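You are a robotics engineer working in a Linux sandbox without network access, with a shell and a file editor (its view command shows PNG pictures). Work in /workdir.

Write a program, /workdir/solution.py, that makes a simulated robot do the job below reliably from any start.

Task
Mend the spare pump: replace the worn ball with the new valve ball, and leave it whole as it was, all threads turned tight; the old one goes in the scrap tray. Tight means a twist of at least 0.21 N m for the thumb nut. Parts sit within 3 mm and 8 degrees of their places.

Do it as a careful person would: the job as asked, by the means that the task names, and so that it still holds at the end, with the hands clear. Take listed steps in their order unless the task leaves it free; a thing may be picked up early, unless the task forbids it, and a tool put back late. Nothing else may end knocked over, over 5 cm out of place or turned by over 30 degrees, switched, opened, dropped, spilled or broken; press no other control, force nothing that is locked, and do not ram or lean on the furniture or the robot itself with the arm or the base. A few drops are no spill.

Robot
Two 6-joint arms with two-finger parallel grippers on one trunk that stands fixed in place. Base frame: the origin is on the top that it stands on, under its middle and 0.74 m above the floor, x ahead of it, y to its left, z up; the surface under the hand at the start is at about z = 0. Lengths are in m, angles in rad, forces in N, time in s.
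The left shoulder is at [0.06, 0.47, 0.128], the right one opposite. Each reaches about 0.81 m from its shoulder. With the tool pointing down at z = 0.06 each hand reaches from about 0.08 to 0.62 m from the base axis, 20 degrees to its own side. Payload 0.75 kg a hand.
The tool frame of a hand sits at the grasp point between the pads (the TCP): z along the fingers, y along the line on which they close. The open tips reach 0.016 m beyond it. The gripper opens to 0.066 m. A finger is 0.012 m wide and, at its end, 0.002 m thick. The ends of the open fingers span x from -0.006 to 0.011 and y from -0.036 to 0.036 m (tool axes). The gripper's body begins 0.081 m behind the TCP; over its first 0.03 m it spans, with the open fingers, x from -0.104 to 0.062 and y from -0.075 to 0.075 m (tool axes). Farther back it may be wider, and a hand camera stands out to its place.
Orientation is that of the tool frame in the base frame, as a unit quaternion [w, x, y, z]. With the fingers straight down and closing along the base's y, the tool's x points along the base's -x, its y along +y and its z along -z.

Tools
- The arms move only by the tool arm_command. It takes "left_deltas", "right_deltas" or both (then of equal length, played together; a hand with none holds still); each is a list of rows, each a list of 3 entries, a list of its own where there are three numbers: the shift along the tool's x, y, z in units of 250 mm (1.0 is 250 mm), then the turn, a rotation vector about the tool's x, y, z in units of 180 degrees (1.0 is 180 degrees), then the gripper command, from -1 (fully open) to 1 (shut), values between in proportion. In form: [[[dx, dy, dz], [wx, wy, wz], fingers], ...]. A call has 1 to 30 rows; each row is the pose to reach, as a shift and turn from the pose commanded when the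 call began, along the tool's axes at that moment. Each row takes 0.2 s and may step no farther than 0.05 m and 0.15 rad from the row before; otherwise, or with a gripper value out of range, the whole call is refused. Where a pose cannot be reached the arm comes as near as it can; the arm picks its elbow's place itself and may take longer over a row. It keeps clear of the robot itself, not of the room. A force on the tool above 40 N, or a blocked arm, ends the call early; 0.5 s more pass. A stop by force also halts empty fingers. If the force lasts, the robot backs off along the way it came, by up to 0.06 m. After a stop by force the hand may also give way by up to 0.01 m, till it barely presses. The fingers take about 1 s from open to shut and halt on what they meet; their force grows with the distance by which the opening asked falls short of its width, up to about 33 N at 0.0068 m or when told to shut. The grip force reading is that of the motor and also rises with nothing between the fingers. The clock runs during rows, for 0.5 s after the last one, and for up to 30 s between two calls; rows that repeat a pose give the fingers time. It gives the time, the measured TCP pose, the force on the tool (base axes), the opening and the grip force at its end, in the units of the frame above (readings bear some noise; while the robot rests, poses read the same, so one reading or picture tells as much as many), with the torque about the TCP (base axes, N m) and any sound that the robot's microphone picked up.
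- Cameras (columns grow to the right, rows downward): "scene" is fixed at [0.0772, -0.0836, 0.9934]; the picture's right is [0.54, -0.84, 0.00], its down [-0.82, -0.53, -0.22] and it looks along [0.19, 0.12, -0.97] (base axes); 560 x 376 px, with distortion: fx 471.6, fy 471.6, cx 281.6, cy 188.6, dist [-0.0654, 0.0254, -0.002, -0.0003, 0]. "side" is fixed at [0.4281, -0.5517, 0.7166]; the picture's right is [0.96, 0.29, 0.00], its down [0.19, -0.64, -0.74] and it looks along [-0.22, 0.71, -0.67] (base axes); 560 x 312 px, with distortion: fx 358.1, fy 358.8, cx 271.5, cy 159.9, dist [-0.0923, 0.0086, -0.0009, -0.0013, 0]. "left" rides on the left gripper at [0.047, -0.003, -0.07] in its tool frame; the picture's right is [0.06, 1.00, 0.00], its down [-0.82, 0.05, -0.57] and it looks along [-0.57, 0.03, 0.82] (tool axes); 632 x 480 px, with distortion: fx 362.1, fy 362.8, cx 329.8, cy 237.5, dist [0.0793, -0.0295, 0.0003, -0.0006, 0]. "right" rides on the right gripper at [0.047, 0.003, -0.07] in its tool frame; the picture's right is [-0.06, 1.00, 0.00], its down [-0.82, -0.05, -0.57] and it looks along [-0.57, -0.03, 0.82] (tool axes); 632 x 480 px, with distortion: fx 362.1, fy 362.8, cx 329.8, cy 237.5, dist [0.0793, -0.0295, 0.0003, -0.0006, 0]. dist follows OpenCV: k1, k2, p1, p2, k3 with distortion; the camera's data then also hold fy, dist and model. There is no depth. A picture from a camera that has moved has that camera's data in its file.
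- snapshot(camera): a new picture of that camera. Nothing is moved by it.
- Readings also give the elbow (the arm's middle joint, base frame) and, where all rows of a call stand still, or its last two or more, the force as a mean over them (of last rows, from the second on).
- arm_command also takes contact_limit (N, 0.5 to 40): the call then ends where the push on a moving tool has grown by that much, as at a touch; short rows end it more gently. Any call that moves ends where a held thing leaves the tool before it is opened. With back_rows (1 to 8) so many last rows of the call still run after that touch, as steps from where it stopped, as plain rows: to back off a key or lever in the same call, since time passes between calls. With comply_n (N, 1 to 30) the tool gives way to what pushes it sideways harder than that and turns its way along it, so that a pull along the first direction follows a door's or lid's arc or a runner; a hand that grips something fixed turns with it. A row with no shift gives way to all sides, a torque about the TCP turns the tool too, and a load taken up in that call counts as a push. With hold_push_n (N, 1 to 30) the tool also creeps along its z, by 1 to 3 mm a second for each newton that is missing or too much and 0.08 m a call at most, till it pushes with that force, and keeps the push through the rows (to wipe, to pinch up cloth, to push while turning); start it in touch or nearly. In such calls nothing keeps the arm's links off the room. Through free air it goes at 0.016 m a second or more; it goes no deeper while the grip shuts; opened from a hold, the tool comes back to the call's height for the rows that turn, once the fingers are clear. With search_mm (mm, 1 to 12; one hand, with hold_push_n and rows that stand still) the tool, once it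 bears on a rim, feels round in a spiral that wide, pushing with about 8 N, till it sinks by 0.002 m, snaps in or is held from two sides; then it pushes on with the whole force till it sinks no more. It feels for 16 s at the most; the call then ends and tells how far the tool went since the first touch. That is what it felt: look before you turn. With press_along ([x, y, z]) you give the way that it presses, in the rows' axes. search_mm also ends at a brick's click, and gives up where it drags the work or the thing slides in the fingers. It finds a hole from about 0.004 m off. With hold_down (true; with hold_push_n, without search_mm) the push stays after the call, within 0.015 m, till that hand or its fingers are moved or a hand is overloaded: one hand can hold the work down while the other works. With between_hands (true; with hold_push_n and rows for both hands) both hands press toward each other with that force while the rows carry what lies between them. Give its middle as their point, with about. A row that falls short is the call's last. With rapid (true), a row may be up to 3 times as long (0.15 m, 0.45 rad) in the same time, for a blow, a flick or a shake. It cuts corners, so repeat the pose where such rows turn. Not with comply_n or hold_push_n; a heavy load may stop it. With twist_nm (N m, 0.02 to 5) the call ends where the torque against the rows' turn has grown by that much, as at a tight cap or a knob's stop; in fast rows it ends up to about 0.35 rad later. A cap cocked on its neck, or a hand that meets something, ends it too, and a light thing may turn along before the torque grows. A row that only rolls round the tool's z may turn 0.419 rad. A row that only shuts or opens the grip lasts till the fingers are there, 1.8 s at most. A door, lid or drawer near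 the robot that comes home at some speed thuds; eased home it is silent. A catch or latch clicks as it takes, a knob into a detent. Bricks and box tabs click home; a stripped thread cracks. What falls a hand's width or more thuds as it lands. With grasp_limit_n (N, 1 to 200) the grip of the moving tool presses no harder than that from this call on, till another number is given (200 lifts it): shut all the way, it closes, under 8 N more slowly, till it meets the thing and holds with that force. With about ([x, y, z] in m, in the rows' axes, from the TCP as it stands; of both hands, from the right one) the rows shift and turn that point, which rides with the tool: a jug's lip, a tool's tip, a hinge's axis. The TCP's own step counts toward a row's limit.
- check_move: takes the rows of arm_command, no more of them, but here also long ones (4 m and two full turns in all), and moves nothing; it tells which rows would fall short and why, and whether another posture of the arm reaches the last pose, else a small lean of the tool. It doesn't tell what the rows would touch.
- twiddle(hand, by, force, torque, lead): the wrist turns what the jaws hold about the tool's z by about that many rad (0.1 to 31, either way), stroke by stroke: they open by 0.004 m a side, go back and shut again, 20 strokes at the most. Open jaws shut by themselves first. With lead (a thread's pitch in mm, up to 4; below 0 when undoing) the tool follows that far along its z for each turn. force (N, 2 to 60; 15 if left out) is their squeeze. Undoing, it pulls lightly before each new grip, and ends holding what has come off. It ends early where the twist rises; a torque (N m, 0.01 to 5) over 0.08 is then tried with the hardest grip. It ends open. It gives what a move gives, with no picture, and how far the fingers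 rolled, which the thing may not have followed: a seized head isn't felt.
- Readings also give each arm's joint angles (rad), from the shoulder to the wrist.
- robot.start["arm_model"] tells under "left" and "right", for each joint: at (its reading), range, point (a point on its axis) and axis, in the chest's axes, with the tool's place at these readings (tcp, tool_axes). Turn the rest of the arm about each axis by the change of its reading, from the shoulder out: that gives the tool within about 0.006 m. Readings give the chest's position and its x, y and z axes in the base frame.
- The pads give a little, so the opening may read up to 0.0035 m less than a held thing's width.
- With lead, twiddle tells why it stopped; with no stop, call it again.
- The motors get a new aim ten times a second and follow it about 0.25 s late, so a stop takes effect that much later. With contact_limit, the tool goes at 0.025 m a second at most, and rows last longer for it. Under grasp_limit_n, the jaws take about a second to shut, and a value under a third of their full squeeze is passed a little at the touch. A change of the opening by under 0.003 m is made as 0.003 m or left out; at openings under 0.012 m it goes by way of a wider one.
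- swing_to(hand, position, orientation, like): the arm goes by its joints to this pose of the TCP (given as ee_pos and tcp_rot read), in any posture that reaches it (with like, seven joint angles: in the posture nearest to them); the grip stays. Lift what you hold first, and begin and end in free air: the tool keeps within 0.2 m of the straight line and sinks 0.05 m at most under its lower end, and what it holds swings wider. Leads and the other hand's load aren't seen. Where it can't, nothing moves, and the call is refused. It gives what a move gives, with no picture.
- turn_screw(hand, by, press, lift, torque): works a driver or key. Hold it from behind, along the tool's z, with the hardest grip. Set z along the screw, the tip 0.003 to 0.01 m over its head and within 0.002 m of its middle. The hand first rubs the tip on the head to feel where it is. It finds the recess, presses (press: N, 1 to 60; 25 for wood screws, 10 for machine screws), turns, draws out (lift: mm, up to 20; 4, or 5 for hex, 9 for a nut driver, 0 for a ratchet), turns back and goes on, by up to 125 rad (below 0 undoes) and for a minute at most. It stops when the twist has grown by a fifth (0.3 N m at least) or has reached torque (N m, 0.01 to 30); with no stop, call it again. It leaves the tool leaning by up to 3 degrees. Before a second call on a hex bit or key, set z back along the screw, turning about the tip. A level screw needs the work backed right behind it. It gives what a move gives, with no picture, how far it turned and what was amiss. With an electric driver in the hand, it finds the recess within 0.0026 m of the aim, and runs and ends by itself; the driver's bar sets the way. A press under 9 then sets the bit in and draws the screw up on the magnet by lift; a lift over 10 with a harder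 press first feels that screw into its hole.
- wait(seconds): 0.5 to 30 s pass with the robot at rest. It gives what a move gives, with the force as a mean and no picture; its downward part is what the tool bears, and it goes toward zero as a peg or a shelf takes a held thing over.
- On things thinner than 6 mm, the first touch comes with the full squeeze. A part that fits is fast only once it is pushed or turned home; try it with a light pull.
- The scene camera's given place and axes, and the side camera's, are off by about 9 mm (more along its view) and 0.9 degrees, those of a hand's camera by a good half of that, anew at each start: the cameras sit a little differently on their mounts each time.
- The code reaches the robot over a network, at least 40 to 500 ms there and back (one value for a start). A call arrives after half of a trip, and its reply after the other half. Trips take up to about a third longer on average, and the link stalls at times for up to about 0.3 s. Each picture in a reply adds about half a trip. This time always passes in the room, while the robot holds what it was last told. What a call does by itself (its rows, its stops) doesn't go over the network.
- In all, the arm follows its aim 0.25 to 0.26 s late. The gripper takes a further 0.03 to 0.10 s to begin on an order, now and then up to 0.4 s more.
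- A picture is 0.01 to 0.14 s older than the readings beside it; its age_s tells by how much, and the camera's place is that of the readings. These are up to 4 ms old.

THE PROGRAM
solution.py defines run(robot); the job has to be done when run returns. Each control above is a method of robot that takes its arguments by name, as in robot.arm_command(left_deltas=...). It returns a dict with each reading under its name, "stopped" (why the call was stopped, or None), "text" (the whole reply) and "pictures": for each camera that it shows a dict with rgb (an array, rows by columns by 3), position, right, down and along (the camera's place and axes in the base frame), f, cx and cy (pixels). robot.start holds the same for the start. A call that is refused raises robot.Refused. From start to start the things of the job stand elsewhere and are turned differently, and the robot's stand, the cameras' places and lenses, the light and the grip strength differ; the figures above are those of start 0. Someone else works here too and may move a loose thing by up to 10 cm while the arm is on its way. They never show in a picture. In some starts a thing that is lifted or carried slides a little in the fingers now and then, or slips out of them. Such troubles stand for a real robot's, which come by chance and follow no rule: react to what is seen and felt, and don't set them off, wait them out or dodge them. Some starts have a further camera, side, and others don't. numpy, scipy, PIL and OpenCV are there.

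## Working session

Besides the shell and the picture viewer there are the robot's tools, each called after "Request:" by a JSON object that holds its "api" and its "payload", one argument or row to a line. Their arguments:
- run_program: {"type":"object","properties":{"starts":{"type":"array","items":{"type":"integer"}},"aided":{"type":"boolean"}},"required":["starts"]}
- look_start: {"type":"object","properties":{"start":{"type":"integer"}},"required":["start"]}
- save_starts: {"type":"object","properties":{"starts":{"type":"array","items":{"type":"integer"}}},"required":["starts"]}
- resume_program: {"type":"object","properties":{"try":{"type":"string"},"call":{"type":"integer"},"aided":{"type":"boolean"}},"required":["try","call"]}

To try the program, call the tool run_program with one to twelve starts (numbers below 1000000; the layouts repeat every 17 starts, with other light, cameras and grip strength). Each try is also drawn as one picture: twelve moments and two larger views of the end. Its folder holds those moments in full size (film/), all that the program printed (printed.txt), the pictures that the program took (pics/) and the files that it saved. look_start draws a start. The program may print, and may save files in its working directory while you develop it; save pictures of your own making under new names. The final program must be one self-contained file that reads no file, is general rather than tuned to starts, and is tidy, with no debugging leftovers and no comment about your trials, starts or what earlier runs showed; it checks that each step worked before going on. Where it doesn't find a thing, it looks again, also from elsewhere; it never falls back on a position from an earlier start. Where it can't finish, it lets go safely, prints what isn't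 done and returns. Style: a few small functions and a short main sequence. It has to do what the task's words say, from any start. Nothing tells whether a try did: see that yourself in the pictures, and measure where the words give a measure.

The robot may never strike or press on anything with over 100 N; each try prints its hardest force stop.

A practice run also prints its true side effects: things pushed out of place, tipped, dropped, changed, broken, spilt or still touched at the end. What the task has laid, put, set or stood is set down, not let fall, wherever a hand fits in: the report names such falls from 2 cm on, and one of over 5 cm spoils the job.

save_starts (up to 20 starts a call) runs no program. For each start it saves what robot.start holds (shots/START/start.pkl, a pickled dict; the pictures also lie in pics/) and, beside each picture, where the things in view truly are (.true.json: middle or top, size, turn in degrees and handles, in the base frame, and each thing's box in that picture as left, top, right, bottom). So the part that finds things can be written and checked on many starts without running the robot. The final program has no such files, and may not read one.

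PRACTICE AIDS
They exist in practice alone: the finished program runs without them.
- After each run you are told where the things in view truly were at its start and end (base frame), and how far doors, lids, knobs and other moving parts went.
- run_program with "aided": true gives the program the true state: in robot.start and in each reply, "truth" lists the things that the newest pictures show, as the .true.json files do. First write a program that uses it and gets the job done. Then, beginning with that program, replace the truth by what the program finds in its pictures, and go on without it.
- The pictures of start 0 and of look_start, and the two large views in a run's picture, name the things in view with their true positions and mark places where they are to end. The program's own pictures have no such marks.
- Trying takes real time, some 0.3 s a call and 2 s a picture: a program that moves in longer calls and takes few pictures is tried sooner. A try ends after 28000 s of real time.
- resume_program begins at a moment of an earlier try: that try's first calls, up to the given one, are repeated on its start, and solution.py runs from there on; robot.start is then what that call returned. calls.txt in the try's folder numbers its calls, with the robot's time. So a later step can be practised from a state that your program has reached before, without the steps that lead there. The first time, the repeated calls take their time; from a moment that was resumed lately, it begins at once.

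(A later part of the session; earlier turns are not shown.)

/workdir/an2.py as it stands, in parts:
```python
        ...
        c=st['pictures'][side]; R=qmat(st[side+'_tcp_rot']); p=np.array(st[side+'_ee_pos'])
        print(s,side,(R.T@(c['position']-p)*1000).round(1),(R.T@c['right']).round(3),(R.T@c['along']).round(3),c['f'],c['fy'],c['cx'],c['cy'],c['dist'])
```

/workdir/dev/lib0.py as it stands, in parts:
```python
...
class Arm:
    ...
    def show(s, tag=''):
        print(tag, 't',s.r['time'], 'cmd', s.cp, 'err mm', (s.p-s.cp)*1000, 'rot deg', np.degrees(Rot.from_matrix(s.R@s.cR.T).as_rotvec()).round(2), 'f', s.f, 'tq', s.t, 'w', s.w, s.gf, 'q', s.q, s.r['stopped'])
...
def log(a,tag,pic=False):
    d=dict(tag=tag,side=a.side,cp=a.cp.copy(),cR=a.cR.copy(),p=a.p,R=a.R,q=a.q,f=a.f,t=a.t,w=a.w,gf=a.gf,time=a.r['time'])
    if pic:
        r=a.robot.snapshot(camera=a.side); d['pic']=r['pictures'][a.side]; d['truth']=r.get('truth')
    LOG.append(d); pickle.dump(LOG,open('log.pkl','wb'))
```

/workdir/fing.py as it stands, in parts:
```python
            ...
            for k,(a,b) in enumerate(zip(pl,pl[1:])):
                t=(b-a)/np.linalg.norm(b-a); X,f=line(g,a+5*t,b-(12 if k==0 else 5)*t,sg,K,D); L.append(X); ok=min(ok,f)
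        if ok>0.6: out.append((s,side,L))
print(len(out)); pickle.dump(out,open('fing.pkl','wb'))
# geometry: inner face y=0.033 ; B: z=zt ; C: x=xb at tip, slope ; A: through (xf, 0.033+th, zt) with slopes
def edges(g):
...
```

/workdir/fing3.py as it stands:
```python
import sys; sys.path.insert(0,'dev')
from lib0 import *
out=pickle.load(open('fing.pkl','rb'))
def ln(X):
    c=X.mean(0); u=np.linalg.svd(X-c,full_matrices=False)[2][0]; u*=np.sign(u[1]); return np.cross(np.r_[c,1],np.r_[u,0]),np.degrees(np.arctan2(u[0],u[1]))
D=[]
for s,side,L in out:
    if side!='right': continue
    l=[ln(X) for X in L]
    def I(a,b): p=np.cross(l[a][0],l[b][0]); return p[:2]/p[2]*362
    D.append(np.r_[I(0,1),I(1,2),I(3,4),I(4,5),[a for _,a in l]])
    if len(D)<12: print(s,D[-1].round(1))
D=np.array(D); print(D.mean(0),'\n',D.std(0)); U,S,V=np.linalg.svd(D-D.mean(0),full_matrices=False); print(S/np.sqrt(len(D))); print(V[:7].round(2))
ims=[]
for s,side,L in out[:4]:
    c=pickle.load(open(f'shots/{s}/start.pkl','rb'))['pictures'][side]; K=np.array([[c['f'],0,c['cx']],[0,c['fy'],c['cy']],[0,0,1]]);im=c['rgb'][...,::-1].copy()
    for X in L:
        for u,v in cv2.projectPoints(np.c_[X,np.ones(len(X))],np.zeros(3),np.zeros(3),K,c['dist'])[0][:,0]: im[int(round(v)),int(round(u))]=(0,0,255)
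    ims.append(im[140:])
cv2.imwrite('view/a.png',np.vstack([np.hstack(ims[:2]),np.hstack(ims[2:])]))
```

View /workdir/view/a.png

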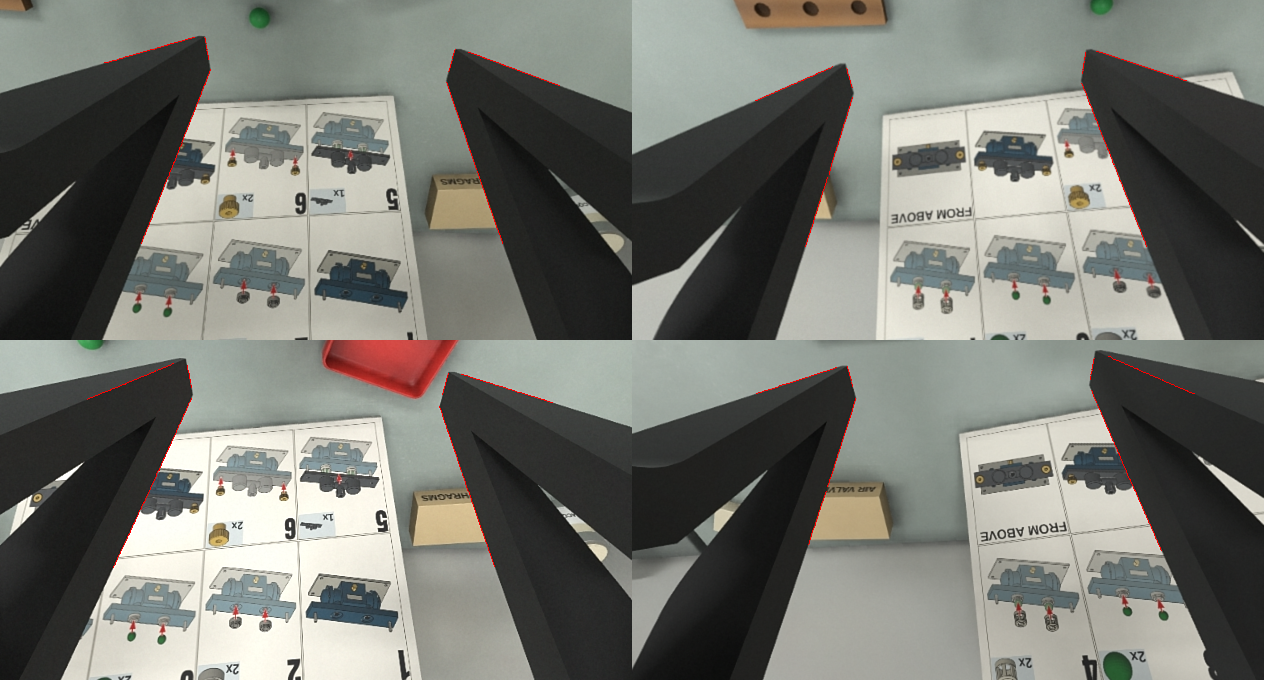

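```bash
cd /workdir && python3 - <<'E'
s=open('fing.py').read()
s=s.replace("sg,K,D); L.append","sg,K,D,(20,5,10)[k]); L.append").split('# geometry')[0].replace('ok>0.6','ok>0.75')
open('fing.py','w').write(s)
E
python3 fing.py; python3 fing2.py; python3 fing3.py | tail -11 | head -4
```

```text
103
[  16.5888  -11.1025   -2.1722 -349.1268    7.6581  207.424     2.2234  404.4131   92.7718] 
+- [0.2971 2.3145 0.3006 4.0736 0.3018 2.1863 0.1345 6.8636 2.0663] 
std [3.8342 2.8301 5.3553 6.2588 4.966  6.0859] mean [-0.0079  0.3248  0.     -0.0922  0.0035  0.6031]
[-0.0054 -0.0107  0.0039  0.0054  0.0086 -0.0014 -0.0051  0.015   0.0092 -0.0014 -0.0019  0.0019] [0.0228 0.0386 0.0621 0.0318 0.0542 0.0174 0.0225 0.0455 0.069  0.0376 0.0548 0.0184]
[(0, 'left'), (0, 'right'), (1, 'left'), (1, 'right')] [[  3.6249  -1.1446  -0.8741 -11.0163   5.5233   0.2437]
 [  8.2758   0.3414  -2.1791   5.339    7.8881   6.6813]
 [ -2.135    3.1092   0.1691  -5.3023  11.1304   5.4995]
 [ -0.2325  -1.5957  -5.2812   6.3015  -3.3256   5.861 ]]
[0.0947 0.1333 0.0809 1.0256 1.3967 0.8077]
13 [-131.9  -51.2 -121.7  -17.8  119.2  -67.6  114.1  -32.2  -68.4   17.   -17.9   74.    -8.3   21.7]
[-128.9949  -61.468  -118.944   -26.8648  128.3337  -76.7758  122.3846  -40.2181  -70.3274   16.1457  -18.5394   75.8506   -9.2014   22.3571] 
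 [14.5778 10.8652 13.3686 10.1673 13.616  11.3287 12.5926 10.5438  1.9397  1.3472  1.3285  2.2289  1.4082  1.4096]
[22.4881 21.3162 15.7751  1.5659  0.7046  0.5412  0.3556  0.257   0.142   0.0724  0.0547  0.0366  0.0293  0.0242]
```

```bash
cd /workdir && mkdir -p src && cat > src/10_geom.py <<'E'
import cv2
import numpy as np
from scipy.spatial.transform import Rotation

MM = 0.001
UP = np.array([0.0, 0.0, 1.0])


class Trouble(Exception):
    """A step did not work out."""


# ---------------------------------------------------------------- poses

def pose(place=(0, 0, 0), turn=(0, 0, 0)):
    """A 4 x 4 pose from a place and a rotation vector."""
    frame = np.eye(4)
    frame[:3, :3] = cv2.Rodrigues(np.array(turn, float))[0]
    frame[:3, 3] = place
    return frame


def inv(frame):
    return np.linalg.inv(frame)


def apply(frame, points):
    return np.asarray(points) @ frame[:3, :3].T + frame[:3, 3]


def nudged(frame, change):
    """The frame shifted by change[:3] and turned about its origin by change[3:], in its parent's axes."""
    result = pose(frame[:3, 3] + change[:3], change[3:] if len(change) > 3 else (0, 0, 0))
    result[:3, :3] = result[:3, :3] @ frame[:3, :3]
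    return result


def gap(start, end):
    """The change with which nudged takes start to end."""
    return np.r_[end[:3, 3] - start[:3, 3], Rotation.from_matrix(end[:3, :3] @ start[:3, :3].T).as_rotvec()]


def size(vector):
    return np.linalg.norm(vector, axis=-1)


def unit(vector):
    return vector / np.maximum(size(vector), 1e-12)[..., None]


def heading(frame):
    return np.arctan2(-frame[0, 1], frame[1, 1])


def downward(place, yaw=0.0):
    """The tool pose with the fingers straight down; at yaw 0 they close along y."""
    return pose(place, (0, 0, yaw)) @ pose(turn=(0, np.pi, 0))
E
cat > src/20_shape.py <<'E'


# ---------------------------------------------------------------- shapes

class Solid:
    """A convex body through stacked rings of corners: its faces, and points along its edges."""

    def __init__(self, rings, drawn=True):
        rings = np.array(rings) * MM
        ahead = np.roll(rings, -1, 1)
        walls = unit(np.cross(ahead[:-1] - rings[:-1], rings[1:] - rings[:-1]))
        lid = np.broadcast_to(unit(rings[-1].mean(0) - rings[0].mean(0)), rings[:1].shape)
        faces = np.concatenate([-lid, walls, lid])
        self.corners = rings.reshape(-1, 3)
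        self.normals = np.vstack([-lid[0, 0], *walls, lid[0, 0]])
        self.offsets = np.sum(self.normals * np.vstack([rings[0, 0], *rings[:-1], rings[-1, 0]]), 1)
        edges = np.concatenate([np.stack([rings, ahead, faces[:-1], faces[1:]], 2),
                                np.stack([rings[:-1], rings[1:], np.roll(walls, 1, 1), walls], 2)])
        self.edges = np.array([
            (a + (b - a) * (k + 0.5) / count, unit(b - a), one, other)
            for a, b, one, other in edges.reshape(-1, 4, 3) if drawn
            for count in [max(1, round(size(b - a) / (2 * MM)))] for k in range(count)]).reshape(-1, 4, 3)

    def hides(self, points, eye):
        """Which points lie behind or in the body, as seen from the eye."""
        out = points @ self.normals.T - self.offsets + 0.05 * MM
        rate = (eye - points) @ self.normals.T + 1e-12
        share = -out / rate
        return np.where(rate < 0, share, 0).max(1).clip(0) < np.where(rate > 0, share, 1).min(1)


def turned(profile, y=0.0, sides=40, x=0.0, drawn=True):
    """An upright body of revolution, or a prism, from (radius, height) pairs in mm."""
    angles = np.arange(sides) * 2 * np.pi / sides
    return Solid([[(x + r * np.cos(a), y + r * np.sin(a), z) for a in angles] for r, z in profile], drawn)


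def block(half_x, half_y, low, high, drawn=True):
    """An upright box, in mm."""
    corners = ((1, 1), (-1, 1), (-1, -1), (1, -1))
    return Solid([[(a * half_x, b * half_y, z) for a, b in corners] for z in (low, high)], drawn)


def outline(shape, eye):
    """Points on the outlines and creases of a list of solids that the eye sees, and their directions."""
    points, along, one, other = np.concatenate([solid.edges for solid in shape]).transpose(1, 0, 2)
    view = unit(eye - points)
    first, second = np.sum(one * view, 1), np.sum(other * view, 1)
    crease = (np.sum(one * other, 1) < 0.85) & (np.minimum(first, second) > 0.15)
    index = np.flatnonzero(((first > 0) != (second > 0)) | crease)
    for solid in shape:
        index = index[~solid.hides(points[index], eye)]
    return points[index], along[index]
E
cat > src/30_vision.py <<'E'


# ---------------------------------------------------------------- pictures

class Picture:
    """A picture with its lens; frame is the camera's pose and blind marks the pixels to ignore."""

    def __init__(self, data):
        self.rgb = np.asarray(data["rgb"], np.float32)[..., :3]
        self.lens = np.array([[data["f"], 0, data["cx"]], [0, data.get("fy", data["f"]), data["cy"]], [0, 0, 1]])
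        self.dist = np.array(data.get("dist", np.zeros(5)), float)
        self.frame = pose(data["position"], Rotation.from_matrix(
            np.array([data["right"], data["down"], data["along"]]).T).as_rotvec())
        self.blind = np.zeros(self.rgb.shape[:2], np.uint8)
        self.tone = np.log(cv2.GaussianBlur(self.rgb, (0, 0), 0.7) + 0.6 * np.median(self.rgb))

    def pixels(self, points):
        """Where points given in the camera's frame show."""
        x, y = np.moveaxis((points[..., :2] / np.maximum(points[..., 2:], 1e-3)).clip(-1.3, 1.3), -1, 0)
        k1, k2, p1, p2, k3 = self.dist
        r = x * x + y * y
        bulge = 1 + r * (k1 + r * (k2 + r * k3))
        bent = np.stack([x * bulge + 2 * p1 * x * y + p2 * (r + 2 * x * x),
                         y * bulge + 2 * p2 * x * y + p1 * (r + 2 * y * y)], -1)
        return bent * np.diag(self.lens)[:2] + self.lens[:2, 2]

    def shows_at(self, points):
        """Where points given in the base frame show."""
        return self.pixels(apply(inv(self.frame), points))

    def rays(self, pixels):
        flat = cv2.undistortPoints(np.reshape(pixels, (-1, 1, 2)).astype(float), self.lens, self.dist)[:, 0]
        return unit(np.c_[flat, np.ones(len(flat))]) @ self.frame[:3, :3].T

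    def on_level(self, pixels, height):
        """The points at a given height that pixels show."""
        rays = self.rays(pixels)
        return self.frame[:3, 3] + rays * (height - self.frame[2, 3]) / np.minimum(rays[:, 2:], -0.01)

    def clear(self, pixels):
        """Which pixels lie in the picture and are not to be ignored."""
        inside = np.all((pixels > 3) & (pixels < np.array(self.blind.shape[::-1]) - 4), -1)
        return inside & (sample(self.blind, pixels[None])[0] == 0)

    def edges_across(self, pixels, normals, reach):
        """Offsets along the normals at which edges lie, and their strengths from 0 to 1."""
        steps = np.arange(-reach - 2, reach + 2.1)
        line = pixels[:, None] + steps[:, None] * normals[:, None]
        aside = (normals[:, ::-1] * (1, -1))[:, None]
        tone = np.mean([sample(self.tone, line + k * aside) for k in (-1.5, 0, 1.5)], 0)
        slope = contrast(tone[:, 2:] - tone[:, :-2])
        before, here, after = slope[:, :-2], slope[:, 1:-1], slope[:, 2:]
        offsets = steps[2:-2] + ((after - before) / np.maximum(4 * here - 2 * before - 2 * after, 1e-9)).clip(-1, 1)
        return offsets, np.where((here >= before) & (here > after), edginess(here), 0)


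def sample(image, pixels):
    return cv2.remap(image, pixels.astype(np.float32), None, cv2.INTER_LINEAR, borderMode=cv2.BORDER_REPLICATE)


def contrast(change):
    """The size of a change of tone; hue counts for more than brightness."""
    grey = change.mean(-1)
    return np.sqrt(grey ** 2 + 2 * np.sum((change - grey[..., None]) ** 2, -1))


def edginess(slope):
    excess = np.maximum(slope - 0.012, 0)
    return excess / (excess + 0.04)


def traced(picture, points, along, seen):
    """For edge points of a thing at the pose seen (camera frame): those in view, their pixels and normals."""
    pixels = picture.pixels(apply(seen, points))
    run = picture.pixels(apply(seen, points + along * 1e-4)) - pixels
    keep = picture.clear(pixels) if len(pixels) else []
    return points[keep], pixels[keep], unit(run[keep])[:, ::-1] * (1, -1)


def fit_edges(picture, edges, seen, leeway, reaches=(10, 6, 3, 2), prior=None):
    """Move a thing's pose in the camera frame till its edges lie on the picture's.

    edges(eye) gives its edge points; leeway is how far it may be from the prior along and about its own axes.
    Returns the pose, the share of the edge points that found an edge, and the fit's information matrix.
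    """
    prior = seen if prior is None else prior
    stiffness = np.diag(np.array(leeway, float) ** -2)
    share, information = 0.0, np.zeros((6, 6))
    for reach in reaches:
        points, pixels, normals = traced(picture, *edges(inv(seen)[:3, 3]), seen)
        if len(points) < 12:
            return seen, 0.0, information
        offsets, strengths = picture.edges_across(pixels, normals, reach)

        def shifts(frame):
            return np.sum((picture.pixels(apply(frame, points)) - pixels) * normals, 1)

        slopes = np.array([shifts(seen @ pose(d[:3], d[3:])) for d in np.eye(6) * 1e-5]).T / 1e-5
        for spread in np.array([0.6, 0.45, 0.35, 0.3]) * reach:
            misses = offsets - shifts(seen)[:, None]
            votes = strengths / (1 + (misses / spread) ** 2 / 2) ** 2
            best = np.arange(len(votes)), (votes * strengths).argmax(1)
            weighted = slopes.T * votes[best] / (2 * spread) ** 2
            information = weighted @ slopes
            change = np.linalg.solve(information + stiffness,
                                     weighted @ misses[best] + stiffness @ gap(np.eye(4), inv(seen) @ prior))
            seen = seen @ pose(change[:3], change[3:])
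        share = np.mean((strengths[best] > 0.15) & (np.abs(misses[best]) < 1.2))
    return seen, share, information


def shifted_guesses(picture, edges, seen, reach, count):
    """The poses, shifted across the view by up to reach pixels, at which a thing's edges meet most edges."""
    points, pixels, normals = traced(picture, *edges(inv(seen)[:3, 3]), seen)
    if len(points) < 12:
        return []
    half = cv2.pyrDown(picture.tone)
    down, right = np.gradient(half, axis=(0, 1))
    span = reach // 2
    maps = []
    for angle in np.arange(12) * np.pi / 12:
        across = contrast(right * np.cos(angle) + down * np.sin(angle))
        along = contrast(down * np.cos(angle) - right * np.sin(angle))
        found = edginess(2 * (across - 2 * along)) * (picture.blind[::2, ::2] == 0)
        maps.append(np.pad(cv2.GaussianBlur(cv2.dilate(found, np.ones((3, 3))), (0, 0), 1), span))
    score = np.zeros((2 * span + 1,) * 2)
    bins = np.round(np.arctan2(normals[:, 1], normals[:, 0]) * 12 / np.pi).astype(int) % 12
    for (u, v), k in zip(np.round(pixels / 2).astype(int), bins):
        score += maps[k][v:v + 2 * span + 1, u:u + 2 * span + 1]
    peaks = np.argwhere(score == cv2.dilate(score, np.ones((7, 7))))
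    peaks = peaks[np.argsort(-score[tuple(peaks.T)])[:count]]
    scale = 2 * np.median(apply(seen, points)[:, 2]) / picture.lens[0, 0]
    return [pose(((u - span) * scale, (v - span) * scale, 0)) @ seen for v, u in peaks]


def finger_edges(opening):
    """Points on the three straight lines of each finger's outline, in the tool frame."""
    lines = [((8.2, 3.2, 14.1), (16.0, 18.4, -23.4), 25), ((5.8, 0, 16.5), (-0.9, 0, 16.6), 12),
             ((-2.9, 0.2, 14.6), (-15.4, 3.5, -21.4), 30)]
    points = np.vstack([np.linspace(a, b, count) for a, b, count in lines]) * MM + (0, opening / 2, 0)
    along = np.vstack([[unit(np.subtract(b, a))] * count for a, b, count in lines])
    return np.vstack([points, points * (1, -1, 1)]), np.vstack([along, along * (1, -1, 1)])


def finger_mask(picture, mount, opening):
    """The pixels that the fingers cover, with a margin."""
    tip = [(7.7, 0, 16.6), (7.7, 2.2, 16.6), (-2.2, 0, 16.6), (-2.2, 2.2, 16.6)]
    middle = [(17, 4, -28), (17, 20.5, -28), (-18, 4, -28), (-18, 20.5, -28)]
    root = [(21, 5, -42), (21, 34, -42), (-30, 5, -68), (10, 40, -68), (10, 5, -68)]
    mask = np.zeros_like(picture.blind)
    for corners in (tip + middle, middle + root):
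        for side in (1, -1):
            points = (np.array(corners) * MM + (0, opening / 2, 0)) * (1, side, 1)
            cover(mask, picture, apply(inv(mount), points))
    return cv2.dilate(mask, np.ones((9, 9)))


def cover(mask, picture, corners):
    """Mark the pixels of the convex body with these corners (camera frame)."""
    if len(corners) < 12:
        corners = np.linspace(corners[:, None], corners[None], 30).reshape(-1, 3)
    corners = corners[corners[:, 2] > 0.75 * np.abs(corners[:, :2]).max(1)]
    if len(corners):
        cv2.fillConvexPoly(mask, cv2.convexHull(np.round(picture.pixels(corners)).astype(np.int32)), 255)


def camera_mount(picture, nominal, opening):
    """The camera's pose on the hand, from the outline of the dark open fingers, and how well it fits."""
    grey = picture.rgb.mean(2)
    dark = np.percentile(grey, 20)
    tone = picture.tone
    picture.tone = np.dstack([cv2.GaussianBlur(grey, (0, 0), 0.7).clip(1.7 * dark) / np.median(grey)] * 3)

    def edges(_):
        return finger_edges(opening)

    fits = [fit_edges(picture, edges, guess, [0.01] * 3 + [0.006] * 3, (20, 12, 6, 3, 2), inv(nominal))
            for depth in (-0.008, 0, 0.008)
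            for guess in shifted_guesses(picture, edges, pose((0, 0, depth)) @ inv(nominal), 50, 2)]
    picture.tone = tone
    seen, share, _ = max(fits, key=lambda fit: fit[1])
    return inv(seen), share
E
cat > dv.py <<'E'
import glob,pickle,time,sys,os
for f in sorted(glob.glob('/workdir/src/[0-8]*.py')): exec(compile(open(f).read(),f,'exec'))
np.set_printoptions(precision=4, suppress=True, linewidth=200)
def nominal(side):
    s=1 if side=='left' else -1
    return pose((0.047,-0.0029*s,-0.07),(0,0,-0.06*s))@pose(turn=(0,-np.radians(35),0))@pose(turn=(0,0,np.pi/2))
def T_of(p,R):
    T=np.eye(4);T[:3,:3]=R;T[:3,3]=p;return T
def draw(pic,items,scale=1,mask=False):
    im=cv2.resize(pic.rgb[...,::-1].clip(0,255).astype(np.uint8),None,fx=scale,fy=scale,interpolation=cv2.INTER_CUBIC)
    for k,(shape,seen) in enumerate(items):
        e=outline(shape,inv(seen)[:3,3]) if isinstance(shape,list) else shape
        for u,v in traced(pic,*e,seen)[1]: cv2.circle(im,(int(round(((u+.5)*scale-.5)*4)),int(round(((v+.5)*scale-.5)*4))),4,[(0,0,255),(255,0,255),(0,255,0),(255,255,0)][k%4],-1,cv2.LINE_AA,2)
    if mask: cv2.drawContours(im,[(c*scale).astype(np.int32) for c in cv2.findContours(pic.blind,cv2.RETR_LIST,cv2.CHAIN_APPROX_SIMPLE)[0]],-1,(0,255,255),1)
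    return im
def mont(ims,cols,out='a',scale=1):
    ims=[cv2.resize(i,None,fx=scale,fy=scale,interpolation=cv2.INTER_AREA if scale<1 else cv2.INTER_CUBIC) for i in ims]
    H=max(i.shape[0] for i in ims);W=max(i.shape[1] for i in ims)
    m=np.zeros((-(-len(ims)//cols)*H,cols*W,3),np.uint8)
    for k,i in enumerate(ims): m[k//cols*H:k//cols*H+i.shape[0],k%cols*W:k%cols*W+i.shape[1]]=i
    cv2.imwrite('/workdir/view/'+out+'.jpg',m,[cv2.IMWRITE_JPEG_QUALITY,93])
def g6(d): return f"{(d[:3]*1000).round(1)}mm {np.degrees(d[3:]).round(2)}deg"
E
cat > t1.py <<'E'
from dv import *
S=[]
for s in range(57):
    st=pickle.load(open(f'shots/{s}/start.pkl','rb'))
    for side in ('left','right'):
        t=time.time(); m,sh=camera_mount(Picture(st['pictures'][side]),nominal(side),0.066); S.append(sh)
        if s<2 or sh<0.9: print(s,side,g6(gap(nominal(side),m)),sh,time.time()-t)
print(np.sort(S)[:10])
E
python3 t1.py
cat > t2.py <<'E'
from dv import *
Lg=[d for d in pickle.load(open('runs/003_start0/log.pkl','rb')) if 'pic' in d]
mount,sh=camera_mount(Picture(Lg[17]['pic']),nominal('right'),0.066); print(g6(gap(nominal('right'),mount)),sh)
shape=[block(27,128,88,98),block(27,128,72,88),block(50,100,0,5),block(33,30,8,62,False),block(30,75,8,68,False),turned([(12.7,136),(12.7,156)],sides=6),turned([(6,156),(6,156.1)])]
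for s in (1,-1): shape+=[turned([(23,98),(23,132),(20,136)],42*s),turned([(9,98),(9,110)],110*s),turned([(13.8,110),(13.8,122)],110*s),turned([(4.2,122),(4.2,122.1)],110*s,20)]
P=pose((0.285,0.01,0)); ims=[];res=[]
for d in Lg:
    pic=Picture(d['pic']); pic.blind=finger_mask(pic,mount,0.066); T=T_of(d['p'],d['R']); seen=inv(T@mount)@P
    e=lambda eye:outline(shape,eye); t=time.time()
    fits=[fit_edges(pic,e,g,[.02]*3+[.06]*3,(16,10,6,3,2),seen) for g in shifted_guesses(pic,e,seen,50,3)]
    s2,sh,_=max(fits,key=lambda f:f[1]); res.append(s2)
    print(d['p'],round(heading(T),2),g6(gap(T,P@inv(s2)@inv(mount))),[round(f[1],2) for f in fits],round(time.time()-t,2))
    ims.append(draw(pic,[(shape,s2)],1.3,True))
pickle.dump((res,mount),open('tmp_res.pkl','wb'))
mont([ims[i] for i in (1,10,13,15)],2)
E
python3 t2.py
```

```text
0 left [ 3.8 -0.6 -1.1]mm [-0.39  0.22  0.17]deg 0.9846153846153847 0.33988118171691895
0 right [ 8.7 -0.2 -2.5]mm [0.06 0.23 0.2 ]deg 0.9772727272727273 0.3313908576965332
1 left [-1.9  3.3  0.1]mm [-0.23  0.46  0.36]deg 0.9761904761904762 0.31688356399536133
1 right [-0.2 -2.1 -5.6]mm [ 0.15 -0.14  0.2 ]deg 0.9538461538461539 0.3265399932861328
5 right [-10.7  -0.3   9. ]mm [-0.06 -0.57 -0.01]deg 0.896551724137931 0.31084156036376953
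15 left [ 9.1 -0.7 -4.8]mm [ 0.06  0.34 -0.21]deg 0.8880597014925373 0.30989766120910645
55 left [-0.2  2.3  9.3]mm [-0.04  0.17  0.02]deg 0.8925619834710744 0.33098554611206055
[0.8881 0.8926 0.8966 0.9127 0.9147 0.9262 0.936  0.9375 0.9385 0.9385]
[ 8.7 -0.3 -2.6]mm [0.06 0.26 0.16]deg 0.9393939393939394
[ 0.2852 -0.0988  0.1933] -0.0 [-1.5  2.1 -0.2]mm [-0.05 -2.05  1.  ]deg [np.float64(0.67), np.float64(0.42), np.float64(0.27)] 0.22
[ 0.2842 -0.0999  0.1514] 0.0 [-0.7  1.9 -1.5]mm [-0.25 -1.81  1.11]deg [np.float64(0.76), np.float64(0.51), np.float64(0.2)] 0.21
[ 0.2935 -0.1003  0.169 ] -0.0 [-0.8  2.1 -1. ]mm [-0.42 -1.92  1.06]deg [np.float64(0.69), np.float64(0.44), np.float64(0.15)] 0.2
[ 0.2756 -0.0996  0.1567] -0.0 [-2.5  2.2 -0.7]mm [-0.24 -2.49  1.25]deg [np.float64(0.78), np.float64(0.23), np.float64(0.25)] 0.2
[ 0.2817 -0.102   0.158 ] 0.79 [-1.2  1.4 -1.3]mm [-0.14 -2.61  1.4 ]deg [np.float64(0.7), np.float64(0.39), np.float64(0.28)] 0.21
[ 0.284  -0.1008  0.1583] 1.56 [ 1.1 -0.  -0.5]mm [ 0.55 -0.56  1.53]deg [np.float64(0.53), np.float64(0.29), np.float64(0.14)] 0.23
[ 0.2845 -0.1011  0.1584] 2.4 [ 1.4  0.8 -0.8]mm [ 0.07 -0.82  1.52]deg [np.float64(0.71), np.float64(0.43), np.float64(0.27)] 0.2
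[ 0.2851 -0.1004  0.1598] 0.01 [-1.3  1.8 -0.5]mm [-0.15 -1.99  0.86]deg [np.float64(0.74), np.float64(0.49), np.float64(0.22)] 0.2
[ 0.2851 -0.1004  0.16  ] -0.79 [-1.   3.6 -0.9]mm [-1.5  -1.99  0.82]deg [np.float64(0.66), np.float64(0.16), np.float64(0.12)] 0.21
[ 0.285  -0.1004  0.1602] -1.57 [ 0.6  2.9 -1.2]mm [-0.67 -0.98  0.98]deg [np.float64(0.76), np.float64(0.24), np.float64(0.15)] 0.18
[ 0.2848 -0.1005  0.1926] 1.57 [-0.   1.8 -1.7]mm [-0.32 -1.43  1.24]deg [np.float64(0.67), np.float64(0.35), np.float64(0.35)] 0.24
[ 0.2853 -0.0439  0.1942] 1.57 [-0.1  7.6 -7.1]mm [ 0.47 -1.69  1.05]deg [np.float64(0.55), np.float64(0.16), np.float64(0.18)] 0.24
[0.2855 0.0061 0.1936] 1.57 [ 0.8  5.9 -6. ]mm [ 0.61 -1.46  1.09]deg [np.float64(0.51), np.float64(0.24), np.float64(0.22)] 0.22
[0.285  0.0091 0.1905] 0.01 [-1.5  6.5 -1.5]mm [-0.9  -2.03  0.62]deg [np.float64(0.59), np.float64(0.44), np.float64(0.18)] 0.24
[0.2418 0.0078 0.1766] 0.0 [-1.8  4.  -3.8]mm [-0.4  -2.03  0.74]deg [np.float64(0.64), np.float64(0.52), np.float64(0.28)] 0.27
[ 0.2009 -0.0311  0.1096] 0.0 [-1.1  4.9 -3.5]mm [-0.26 -1.54  1.28]deg [np.float64(0.78), np.float64(0.7), np.float64(0.37)] 0.25
[ 0.2184 -0.1008  0.0651] 0.0 [-0.1 10.3 -3. ]mm [-0.27 -0.99  1.31]deg [np.float64(0.84), np.float64(0.65), np.float64(0.58)] 0.21
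[ 0.2003 -0.1984  0.0967] 0.79 [ 6.8  5.1 -7. ]mm [1.63 0.06 3.14]deg [np.float64(0.68), np.float64(0.44), np.float64(0.5)] 0.23
[ 0.2834 -0.2005  0.1039] 1.56 [ 2.4 -1.1 -6.1]mm [ 3.09 -0.66  2.44]deg [np.float64(0.6), np.float64(0.32), np.float64(0.34)] 0.2
```

View /workdir/view/a.jpg

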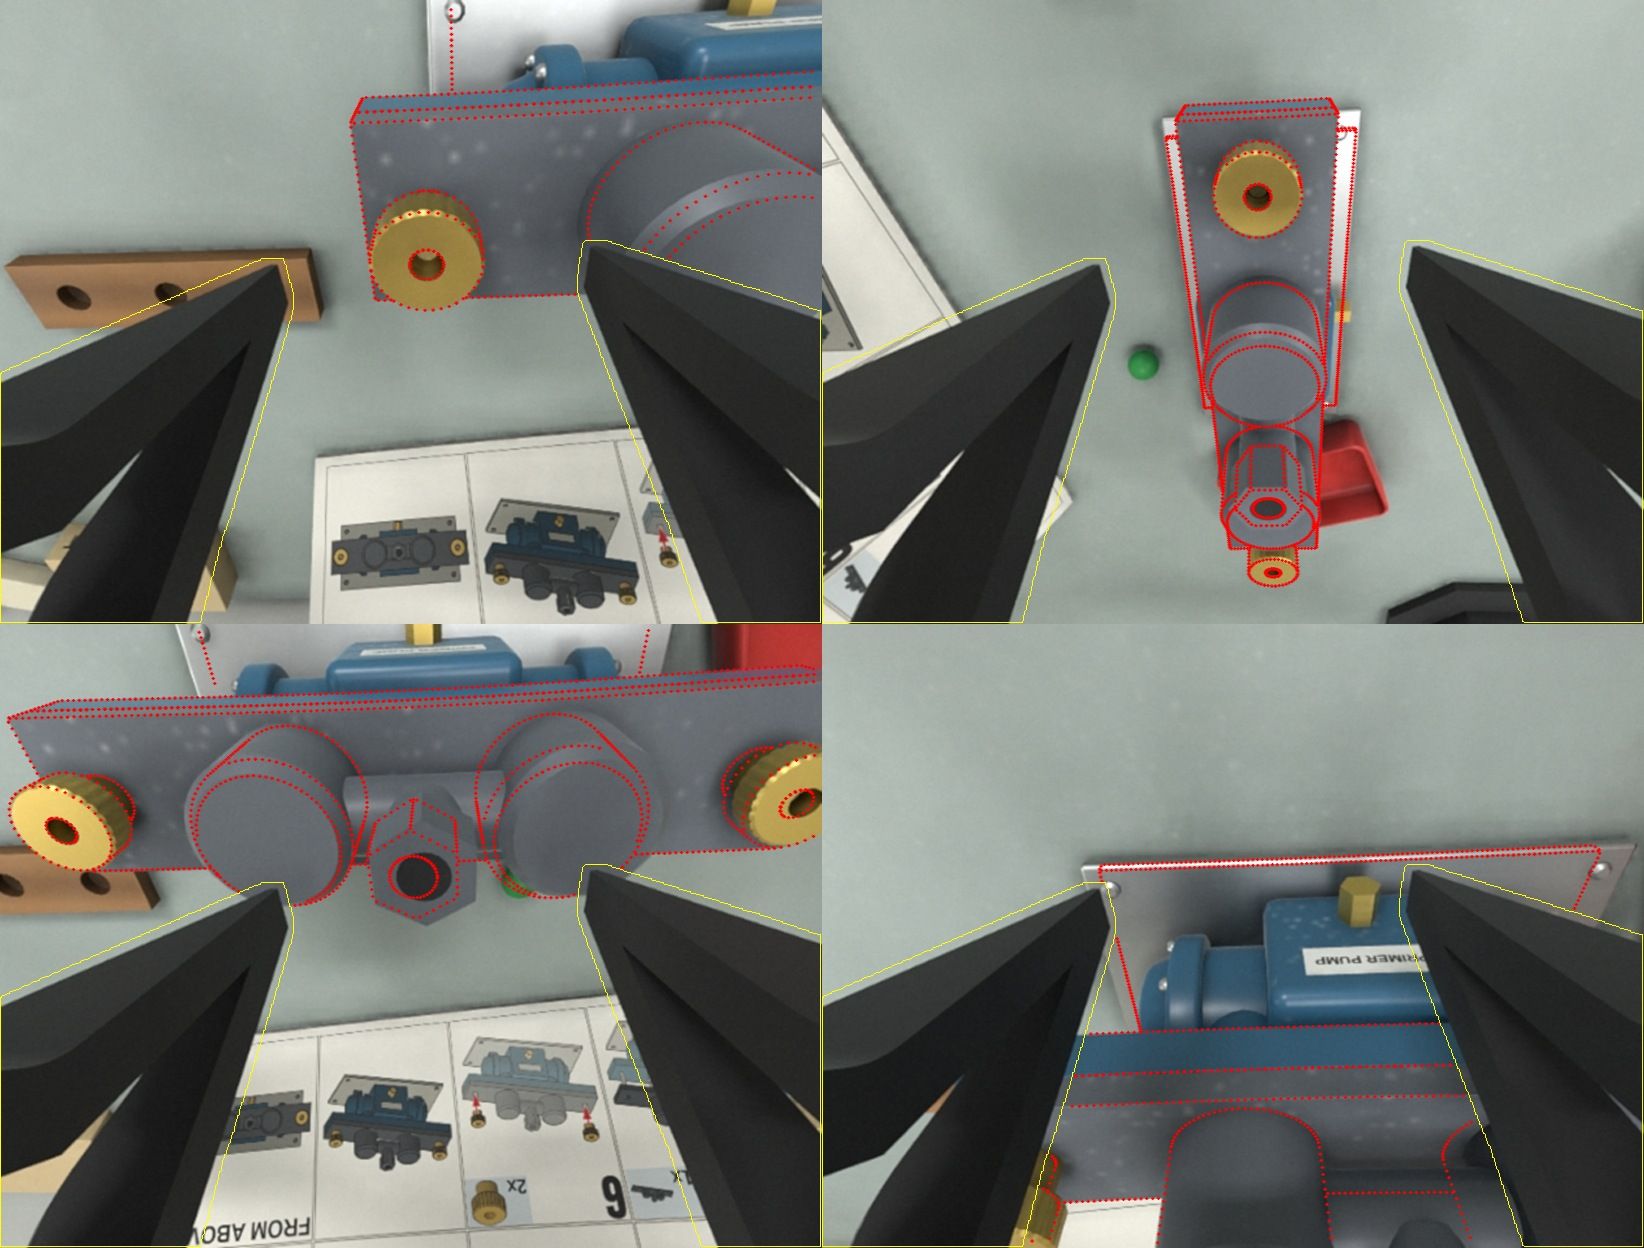

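```bash
cd /workdir && cat > ba.py <<'E'
from dv import *
def bundle(build,par,pics,seens,reaches=(20,16,12,10,8,6,5,4,3,3,2,2,2),lee=[.01]*3+[.05]*3):
    keys=list(par); n=len(pics); m=len(keys); seens=list(seens)
    for reach in reaches:
        shape=build(**par); E=np.concatenate([s.edges for s in shape]); P0=E[:,0]
        dP=[(np.concatenate([s.edges for s in build(**{**par,k:par[k]+1e-6})])[:,0]-P0)/1e-6 for k in keys]
        idx={tuple(p):i for i,p in enumerate(P0)}
        H=np.diag(np.r_[np.ones(m)/25,np.tile(np.array(lee)**-2.,n)]); b=np.zeros(m+6*n); sh=[]
        for i,(pic,seen) in enumerate(zip(pics,seens)):
            pts,px,nr=traced(pic,*outline(shape,inv(seen)[:3,3]),seen); ii=[idx[tuple(p)] for p in pts]
            off,st=pic.edges_across(px,nr,reach); sp=.45*reach; v=st/(1+(off/sp)**2/2)**2; k=(v*st).argmax(1); a=np.arange(len(k)); w=v[a,k]; r=off[a,k]
            sh.append(np.mean((st[a,k]>.15)&(abs(r)<1.2)))
            f=lambda F,P:np.sum((pic.pixels(apply(F,P))-px)*nr,1)
            J=np.array([f(seen,pts+d[ii]*1e-2)/1e-2 for d in dP]+[f(seen@pose(d[:3],d[3:]),pts)/1e-5 for d in np.eye(6)*1e-5]).T
            c=np.r_[:m,m+6*i:m+6*i+6]; H[np.ix_(c,c)]+=(J.T*w)@J; b[c]+=(J.T*w)@r
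        d=np.linalg.solve(H,b)
        for j,k in enumerate(keys): par[k]+=d[j]
        for i in range(n): e=d[m+6*i:m+6*i+6]; seens[i]=seens[i]@pose(e[:3],e[3:])
    C=np.sqrt(np.diag(np.linalg.inv(H))); print(' '.join(f'{k}={par[k]:.2f}({c:.2f})' for k,c in zip(keys,C))); print(np.round(sh,2))
    return par,seens
E
cat > t3.py <<'E'
from ba import *
Lg=[d for d in pickle.load(open('runs/003_start0/log.pkl','rb')) if 'pic' in d]
res,mount=pickle.load(open('tmp_res.pkl','rb'))
def build(dz,bx,by,bz,hr,hz,pr,dr,dc,dr2,dt,dy,nr,nz,hub,bore):
    shape=[block(27,128,88,98),block(27,128,dz,88),block(bx,by,0,bz),block(33,30,8,62,False),block(30,75,8,68,False),turned([(hr,hz),(hr,156)],sides=6),turned([(pr,156),(pr,156.1)]),block(10,25,108,128,False)]
    for s in (1,-1): shape+=[turned([(dr,98),(dr,dc),(dr2,dt)],dy*s),turned([(hub,98),(hub,nz)],110*s),turned([(nr,nz),(nr,122)],110*s),turned([(bore,122),(bore,122.06)],110*s,20)]
    return shape
par=dict(dz=72,bx=50,by=110,bz=4.1,hr=13.5,hz=136,pr=7,dr=23,dc=132,dr2=20,dt=136,dy=44,nr=13.8,nz=110,hub=9,bore=4.2)
pics=[Picture(d['pic']) for d in Lg]
for p in pics: p.blind=finger_mask(p,mount,.066)
P=pose((0.285,0.01,0))
for k in range(3): par,res=bundle(build,par,pics,res)
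for d,s in zip(Lg,res):
    T=T_of(d['p'],d['R']); print(d['p'],round(heading(T),2),g6(gap(T,P@inv(s)@inv(mount))))
mont([draw(pics[i],[(build(**par),res[i])],1.3)[:450] for i in (14,12,13,18)],2)
E
python3 t3.py
```

```text
Traceback (most recent call last):
  File "/workdir/t3.py", line 12, in <module>
    for k in range(3): par,res=bundle(build,par,pics,res)
                               ~~~~~~^^^^^^^^^^^^^^^^^^^^
  File "/workdir/ba.py", line 6, in bundle
    dP=[(np.concatenate([s.edges for s in build(**{**par,k:par[k]+1e-6})])[:,0]-P0)/1e-6 for k in keys]
         ~~~~~~~~~~~~~~~~~~~~~~~~~~~~~~~~~~~~~~~~~~~~~~~~~~~~~~~~~~~~~~~~~~~~~~^~~
ValueError: operands could not be broadcast together with shapes (5684,3) (5676,3) 
```

View /workdir/view/a.jpg

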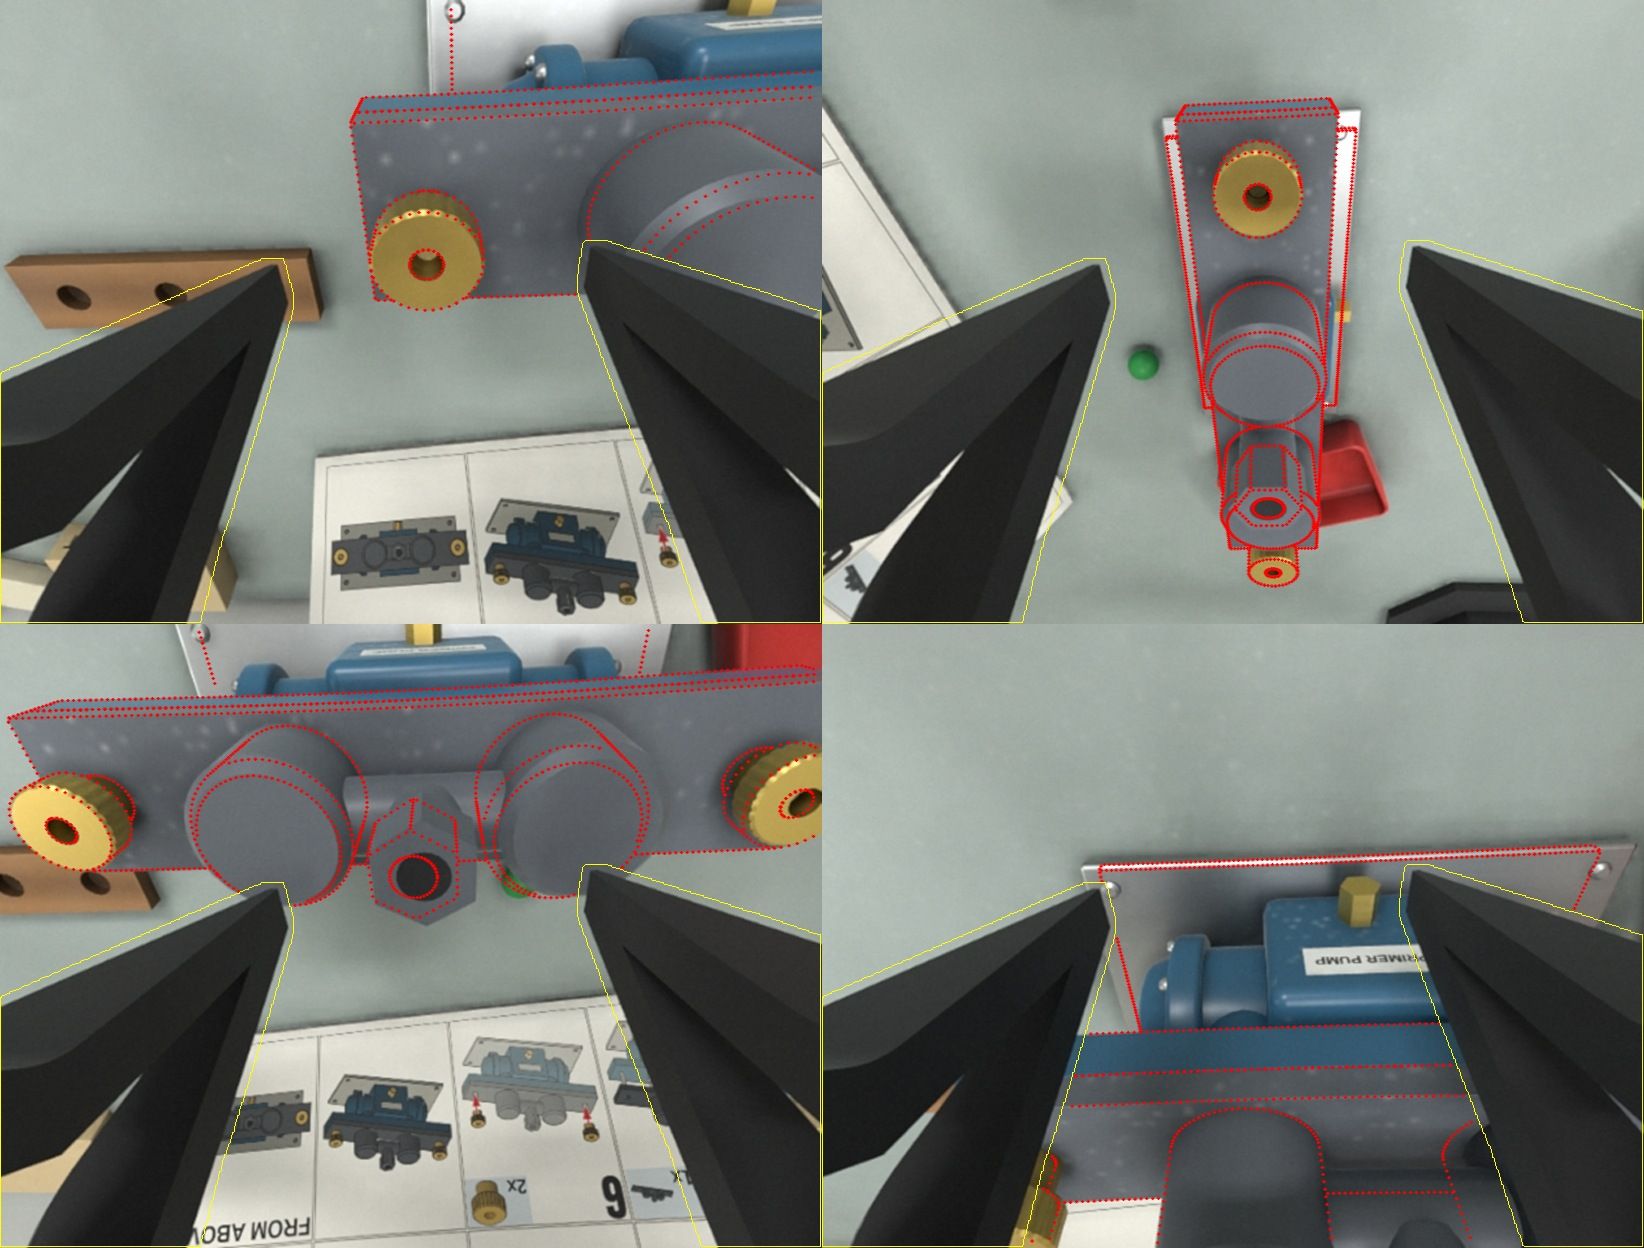

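```bash
cd /workdir && sed -i 's/seens=list(seens)$/seens=list(seens); par={k:v+0.0013*(i+1)**1.3 for i,(k,v) in enumerate(par.items())}/' ba.py && python3 - <<'E'
s=open('src/20_shape.py').read()
a=s.index("        self.edges = np.array([")
b=s.index("    def hides")
s=s[:a]+'''        start, end, one, other = edges.reshape(-1, 4, 3).transpose(1, 0, 2)
        counts = np.maximum(1, np.round(size(end - start) / (2 * MM))).astype(int) * drawn
        index = np.repeat(np.arange(len(counts)), counts)
        share = (np.cumsum(counts)[index] - np.arange(len(index)) - 0.5) / counts[index]
        run = (end - start)[index]
        self.edges = np.stack([start[index] + share[:, None] * run, unit(run), one[index], other[index]], 1)

'''+s[b:]
open('src/20_shape.py','w').write(s)
E
time python3 t3.py
```

```text
dz=71.78(0.05) bx=51.22(0.03) by=110.00(0.06) bz=3.94(0.08) hr=15.02(0.03) hz=138.08(0.14) pr=6.76(0.03) dr=23.58(0.02) dc=131.28(0.05) dr2=19.99(0.02) dt=135.34(0.05) dy=44.91(0.02) nr=13.83(0.02) nz=111.01(0.08) hub=8.57(0.05) bore=4.19(0.02)
[0.85 0.89 0.89 0.86 0.95 0.89 0.91 0.87 0.93 0.92 0.89 0.89 0.92 0.88 0.92 0.95 0.97 0.88 0.94]
dz=71.78(0.05) bx=51.22(0.03) by=110.01(0.06) bz=3.96(0.08) hr=15.02(0.03) hz=138.10(0.13) pr=6.76(0.03) dr=23.58(0.02) dc=131.28(0.05) dr2=19.99(0.02) dt=135.34(0.05) dy=44.91(0.02) nr=13.83(0.02) nz=111.01(0.08) hub=8.57(0.05) bore=4.19(0.02)
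[0.85 0.89 0.89 0.86 0.95 0.89 0.91 0.87 0.93 0.92 0.89 0.88 0.92 0.88 0.91 0.95 0.97 0.89 0.95]
dz=71.78(0.05) bx=51.22(0.03) by=110.01(0.06) bz=3.96(0.08) hr=15.02(0.03) hz=138.10(0.13) pr=6.76(0.03) dr=23.58(0.02) dc=131.28(0.05) dr2=19.99(0.02) dt=135.34(0.05) dy=44.91(0.02) nr=13.83(0.02) nz=111.01(0.08) hub=8.57(0.05) bore=4.19(0.02)
[0.85 0.89 0.89 0.86 0.95 0.89 0.91 0.87 0.93 0.92 0.89 0.88 0.92 0.88 0.91 0.95 0.97 0.89 0.95]
[ 0.2852 -0.0988  0.1933] -0.0 [-0.2  2.3 -2.3]mm [-0.39 -1.61  1.01]deg
[ 0.2842 -0.0999  0.1514] 0.0 [-0.3  1.9 -2.3]mm [-0.45 -1.58  1.11]deg
[ 0.2935 -0.1003  0.169 ] -0.0 [-0.2  2.  -1.8]mm [-0.51 -1.59  1.07]deg
[ 0.2756 -0.0996  0.1567] -0.0 [-1.   2.3 -1.7]mm [-0.48 -1.53  1.23]deg
[ 0.2817 -0.102   0.158 ] 0.79 [ 0.1  1.9 -1.8]mm [-0.53 -1.64  1.28]deg
[ 0.284  -0.1008  0.1583] 1.56 [ 0.1  1.5 -1.7]mm [-0.54 -1.45  1.34]deg
[ 0.2845 -0.1011  0.1584] 2.4 [ 0.2  1.6 -1.5]mm [-0.58 -1.65  1.45]deg
[ 0.2851 -0.1004  0.1598] 0.01 [-0.5  2.  -1.6]mm [-0.48 -1.57  0.83]deg
[ 0.2851 -0.1004  0.16  ] -0.79 [-0.5  2.3 -1.5]mm [-0.5  -1.64  0.88]deg
[ 0.285  -0.1004  0.1602] -1.57 [-0.   2.5 -1.6]mm [-0.63 -1.6   1.1 ]deg
[ 0.2848 -0.1005  0.1926] 1.57 [-0.2  1.7 -2. ]mm [-0.21 -1.58  1.25]deg
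[ 0.2853 -0.0439  0.1942] 1.57 [ 0.   3.4 -2.9]mm [ 0.18 -1.63  1.02]deg
[0.2855 0.0061 0.1936] 1.57 [ 0.1  3.8 -2.5]mm [ 0.26 -1.58  0.8 ]deg
[0.285  0.0091 0.1905] 0.01 [-0.6  3.4 -2.5]mm [-0.21 -1.66  0.78]deg
[0.2418 0.0078 0.1766] 0.0 [-1.1  2.8 -3.5]mm [ 0.07 -1.56  0.94]deg
[ 0.2009 -0.0311  0.1096] 0.0 [-0.3  1.6 -2.5]mm [-0.15 -0.23  1.34]deg
[ 0.2184 -0.1008  0.0651] 0.0 [-2.3  0.4 -1.9]mm [-0.36 -1.1   1.37]deg
[ 0.2003 -0.1984  0.0967] 0.79 [-1.9 -2.3 -1.1]mm [ 0.38 -1.17  1.68]deg
[ 0.2834 -0.2005  0.1039] 1.56 [ 0.8 -0.6  1.8]mm [-2.06 -1.39  1.51]deg
real	0m10.740s
user	0m11.083s
sys	0m0.160s
```

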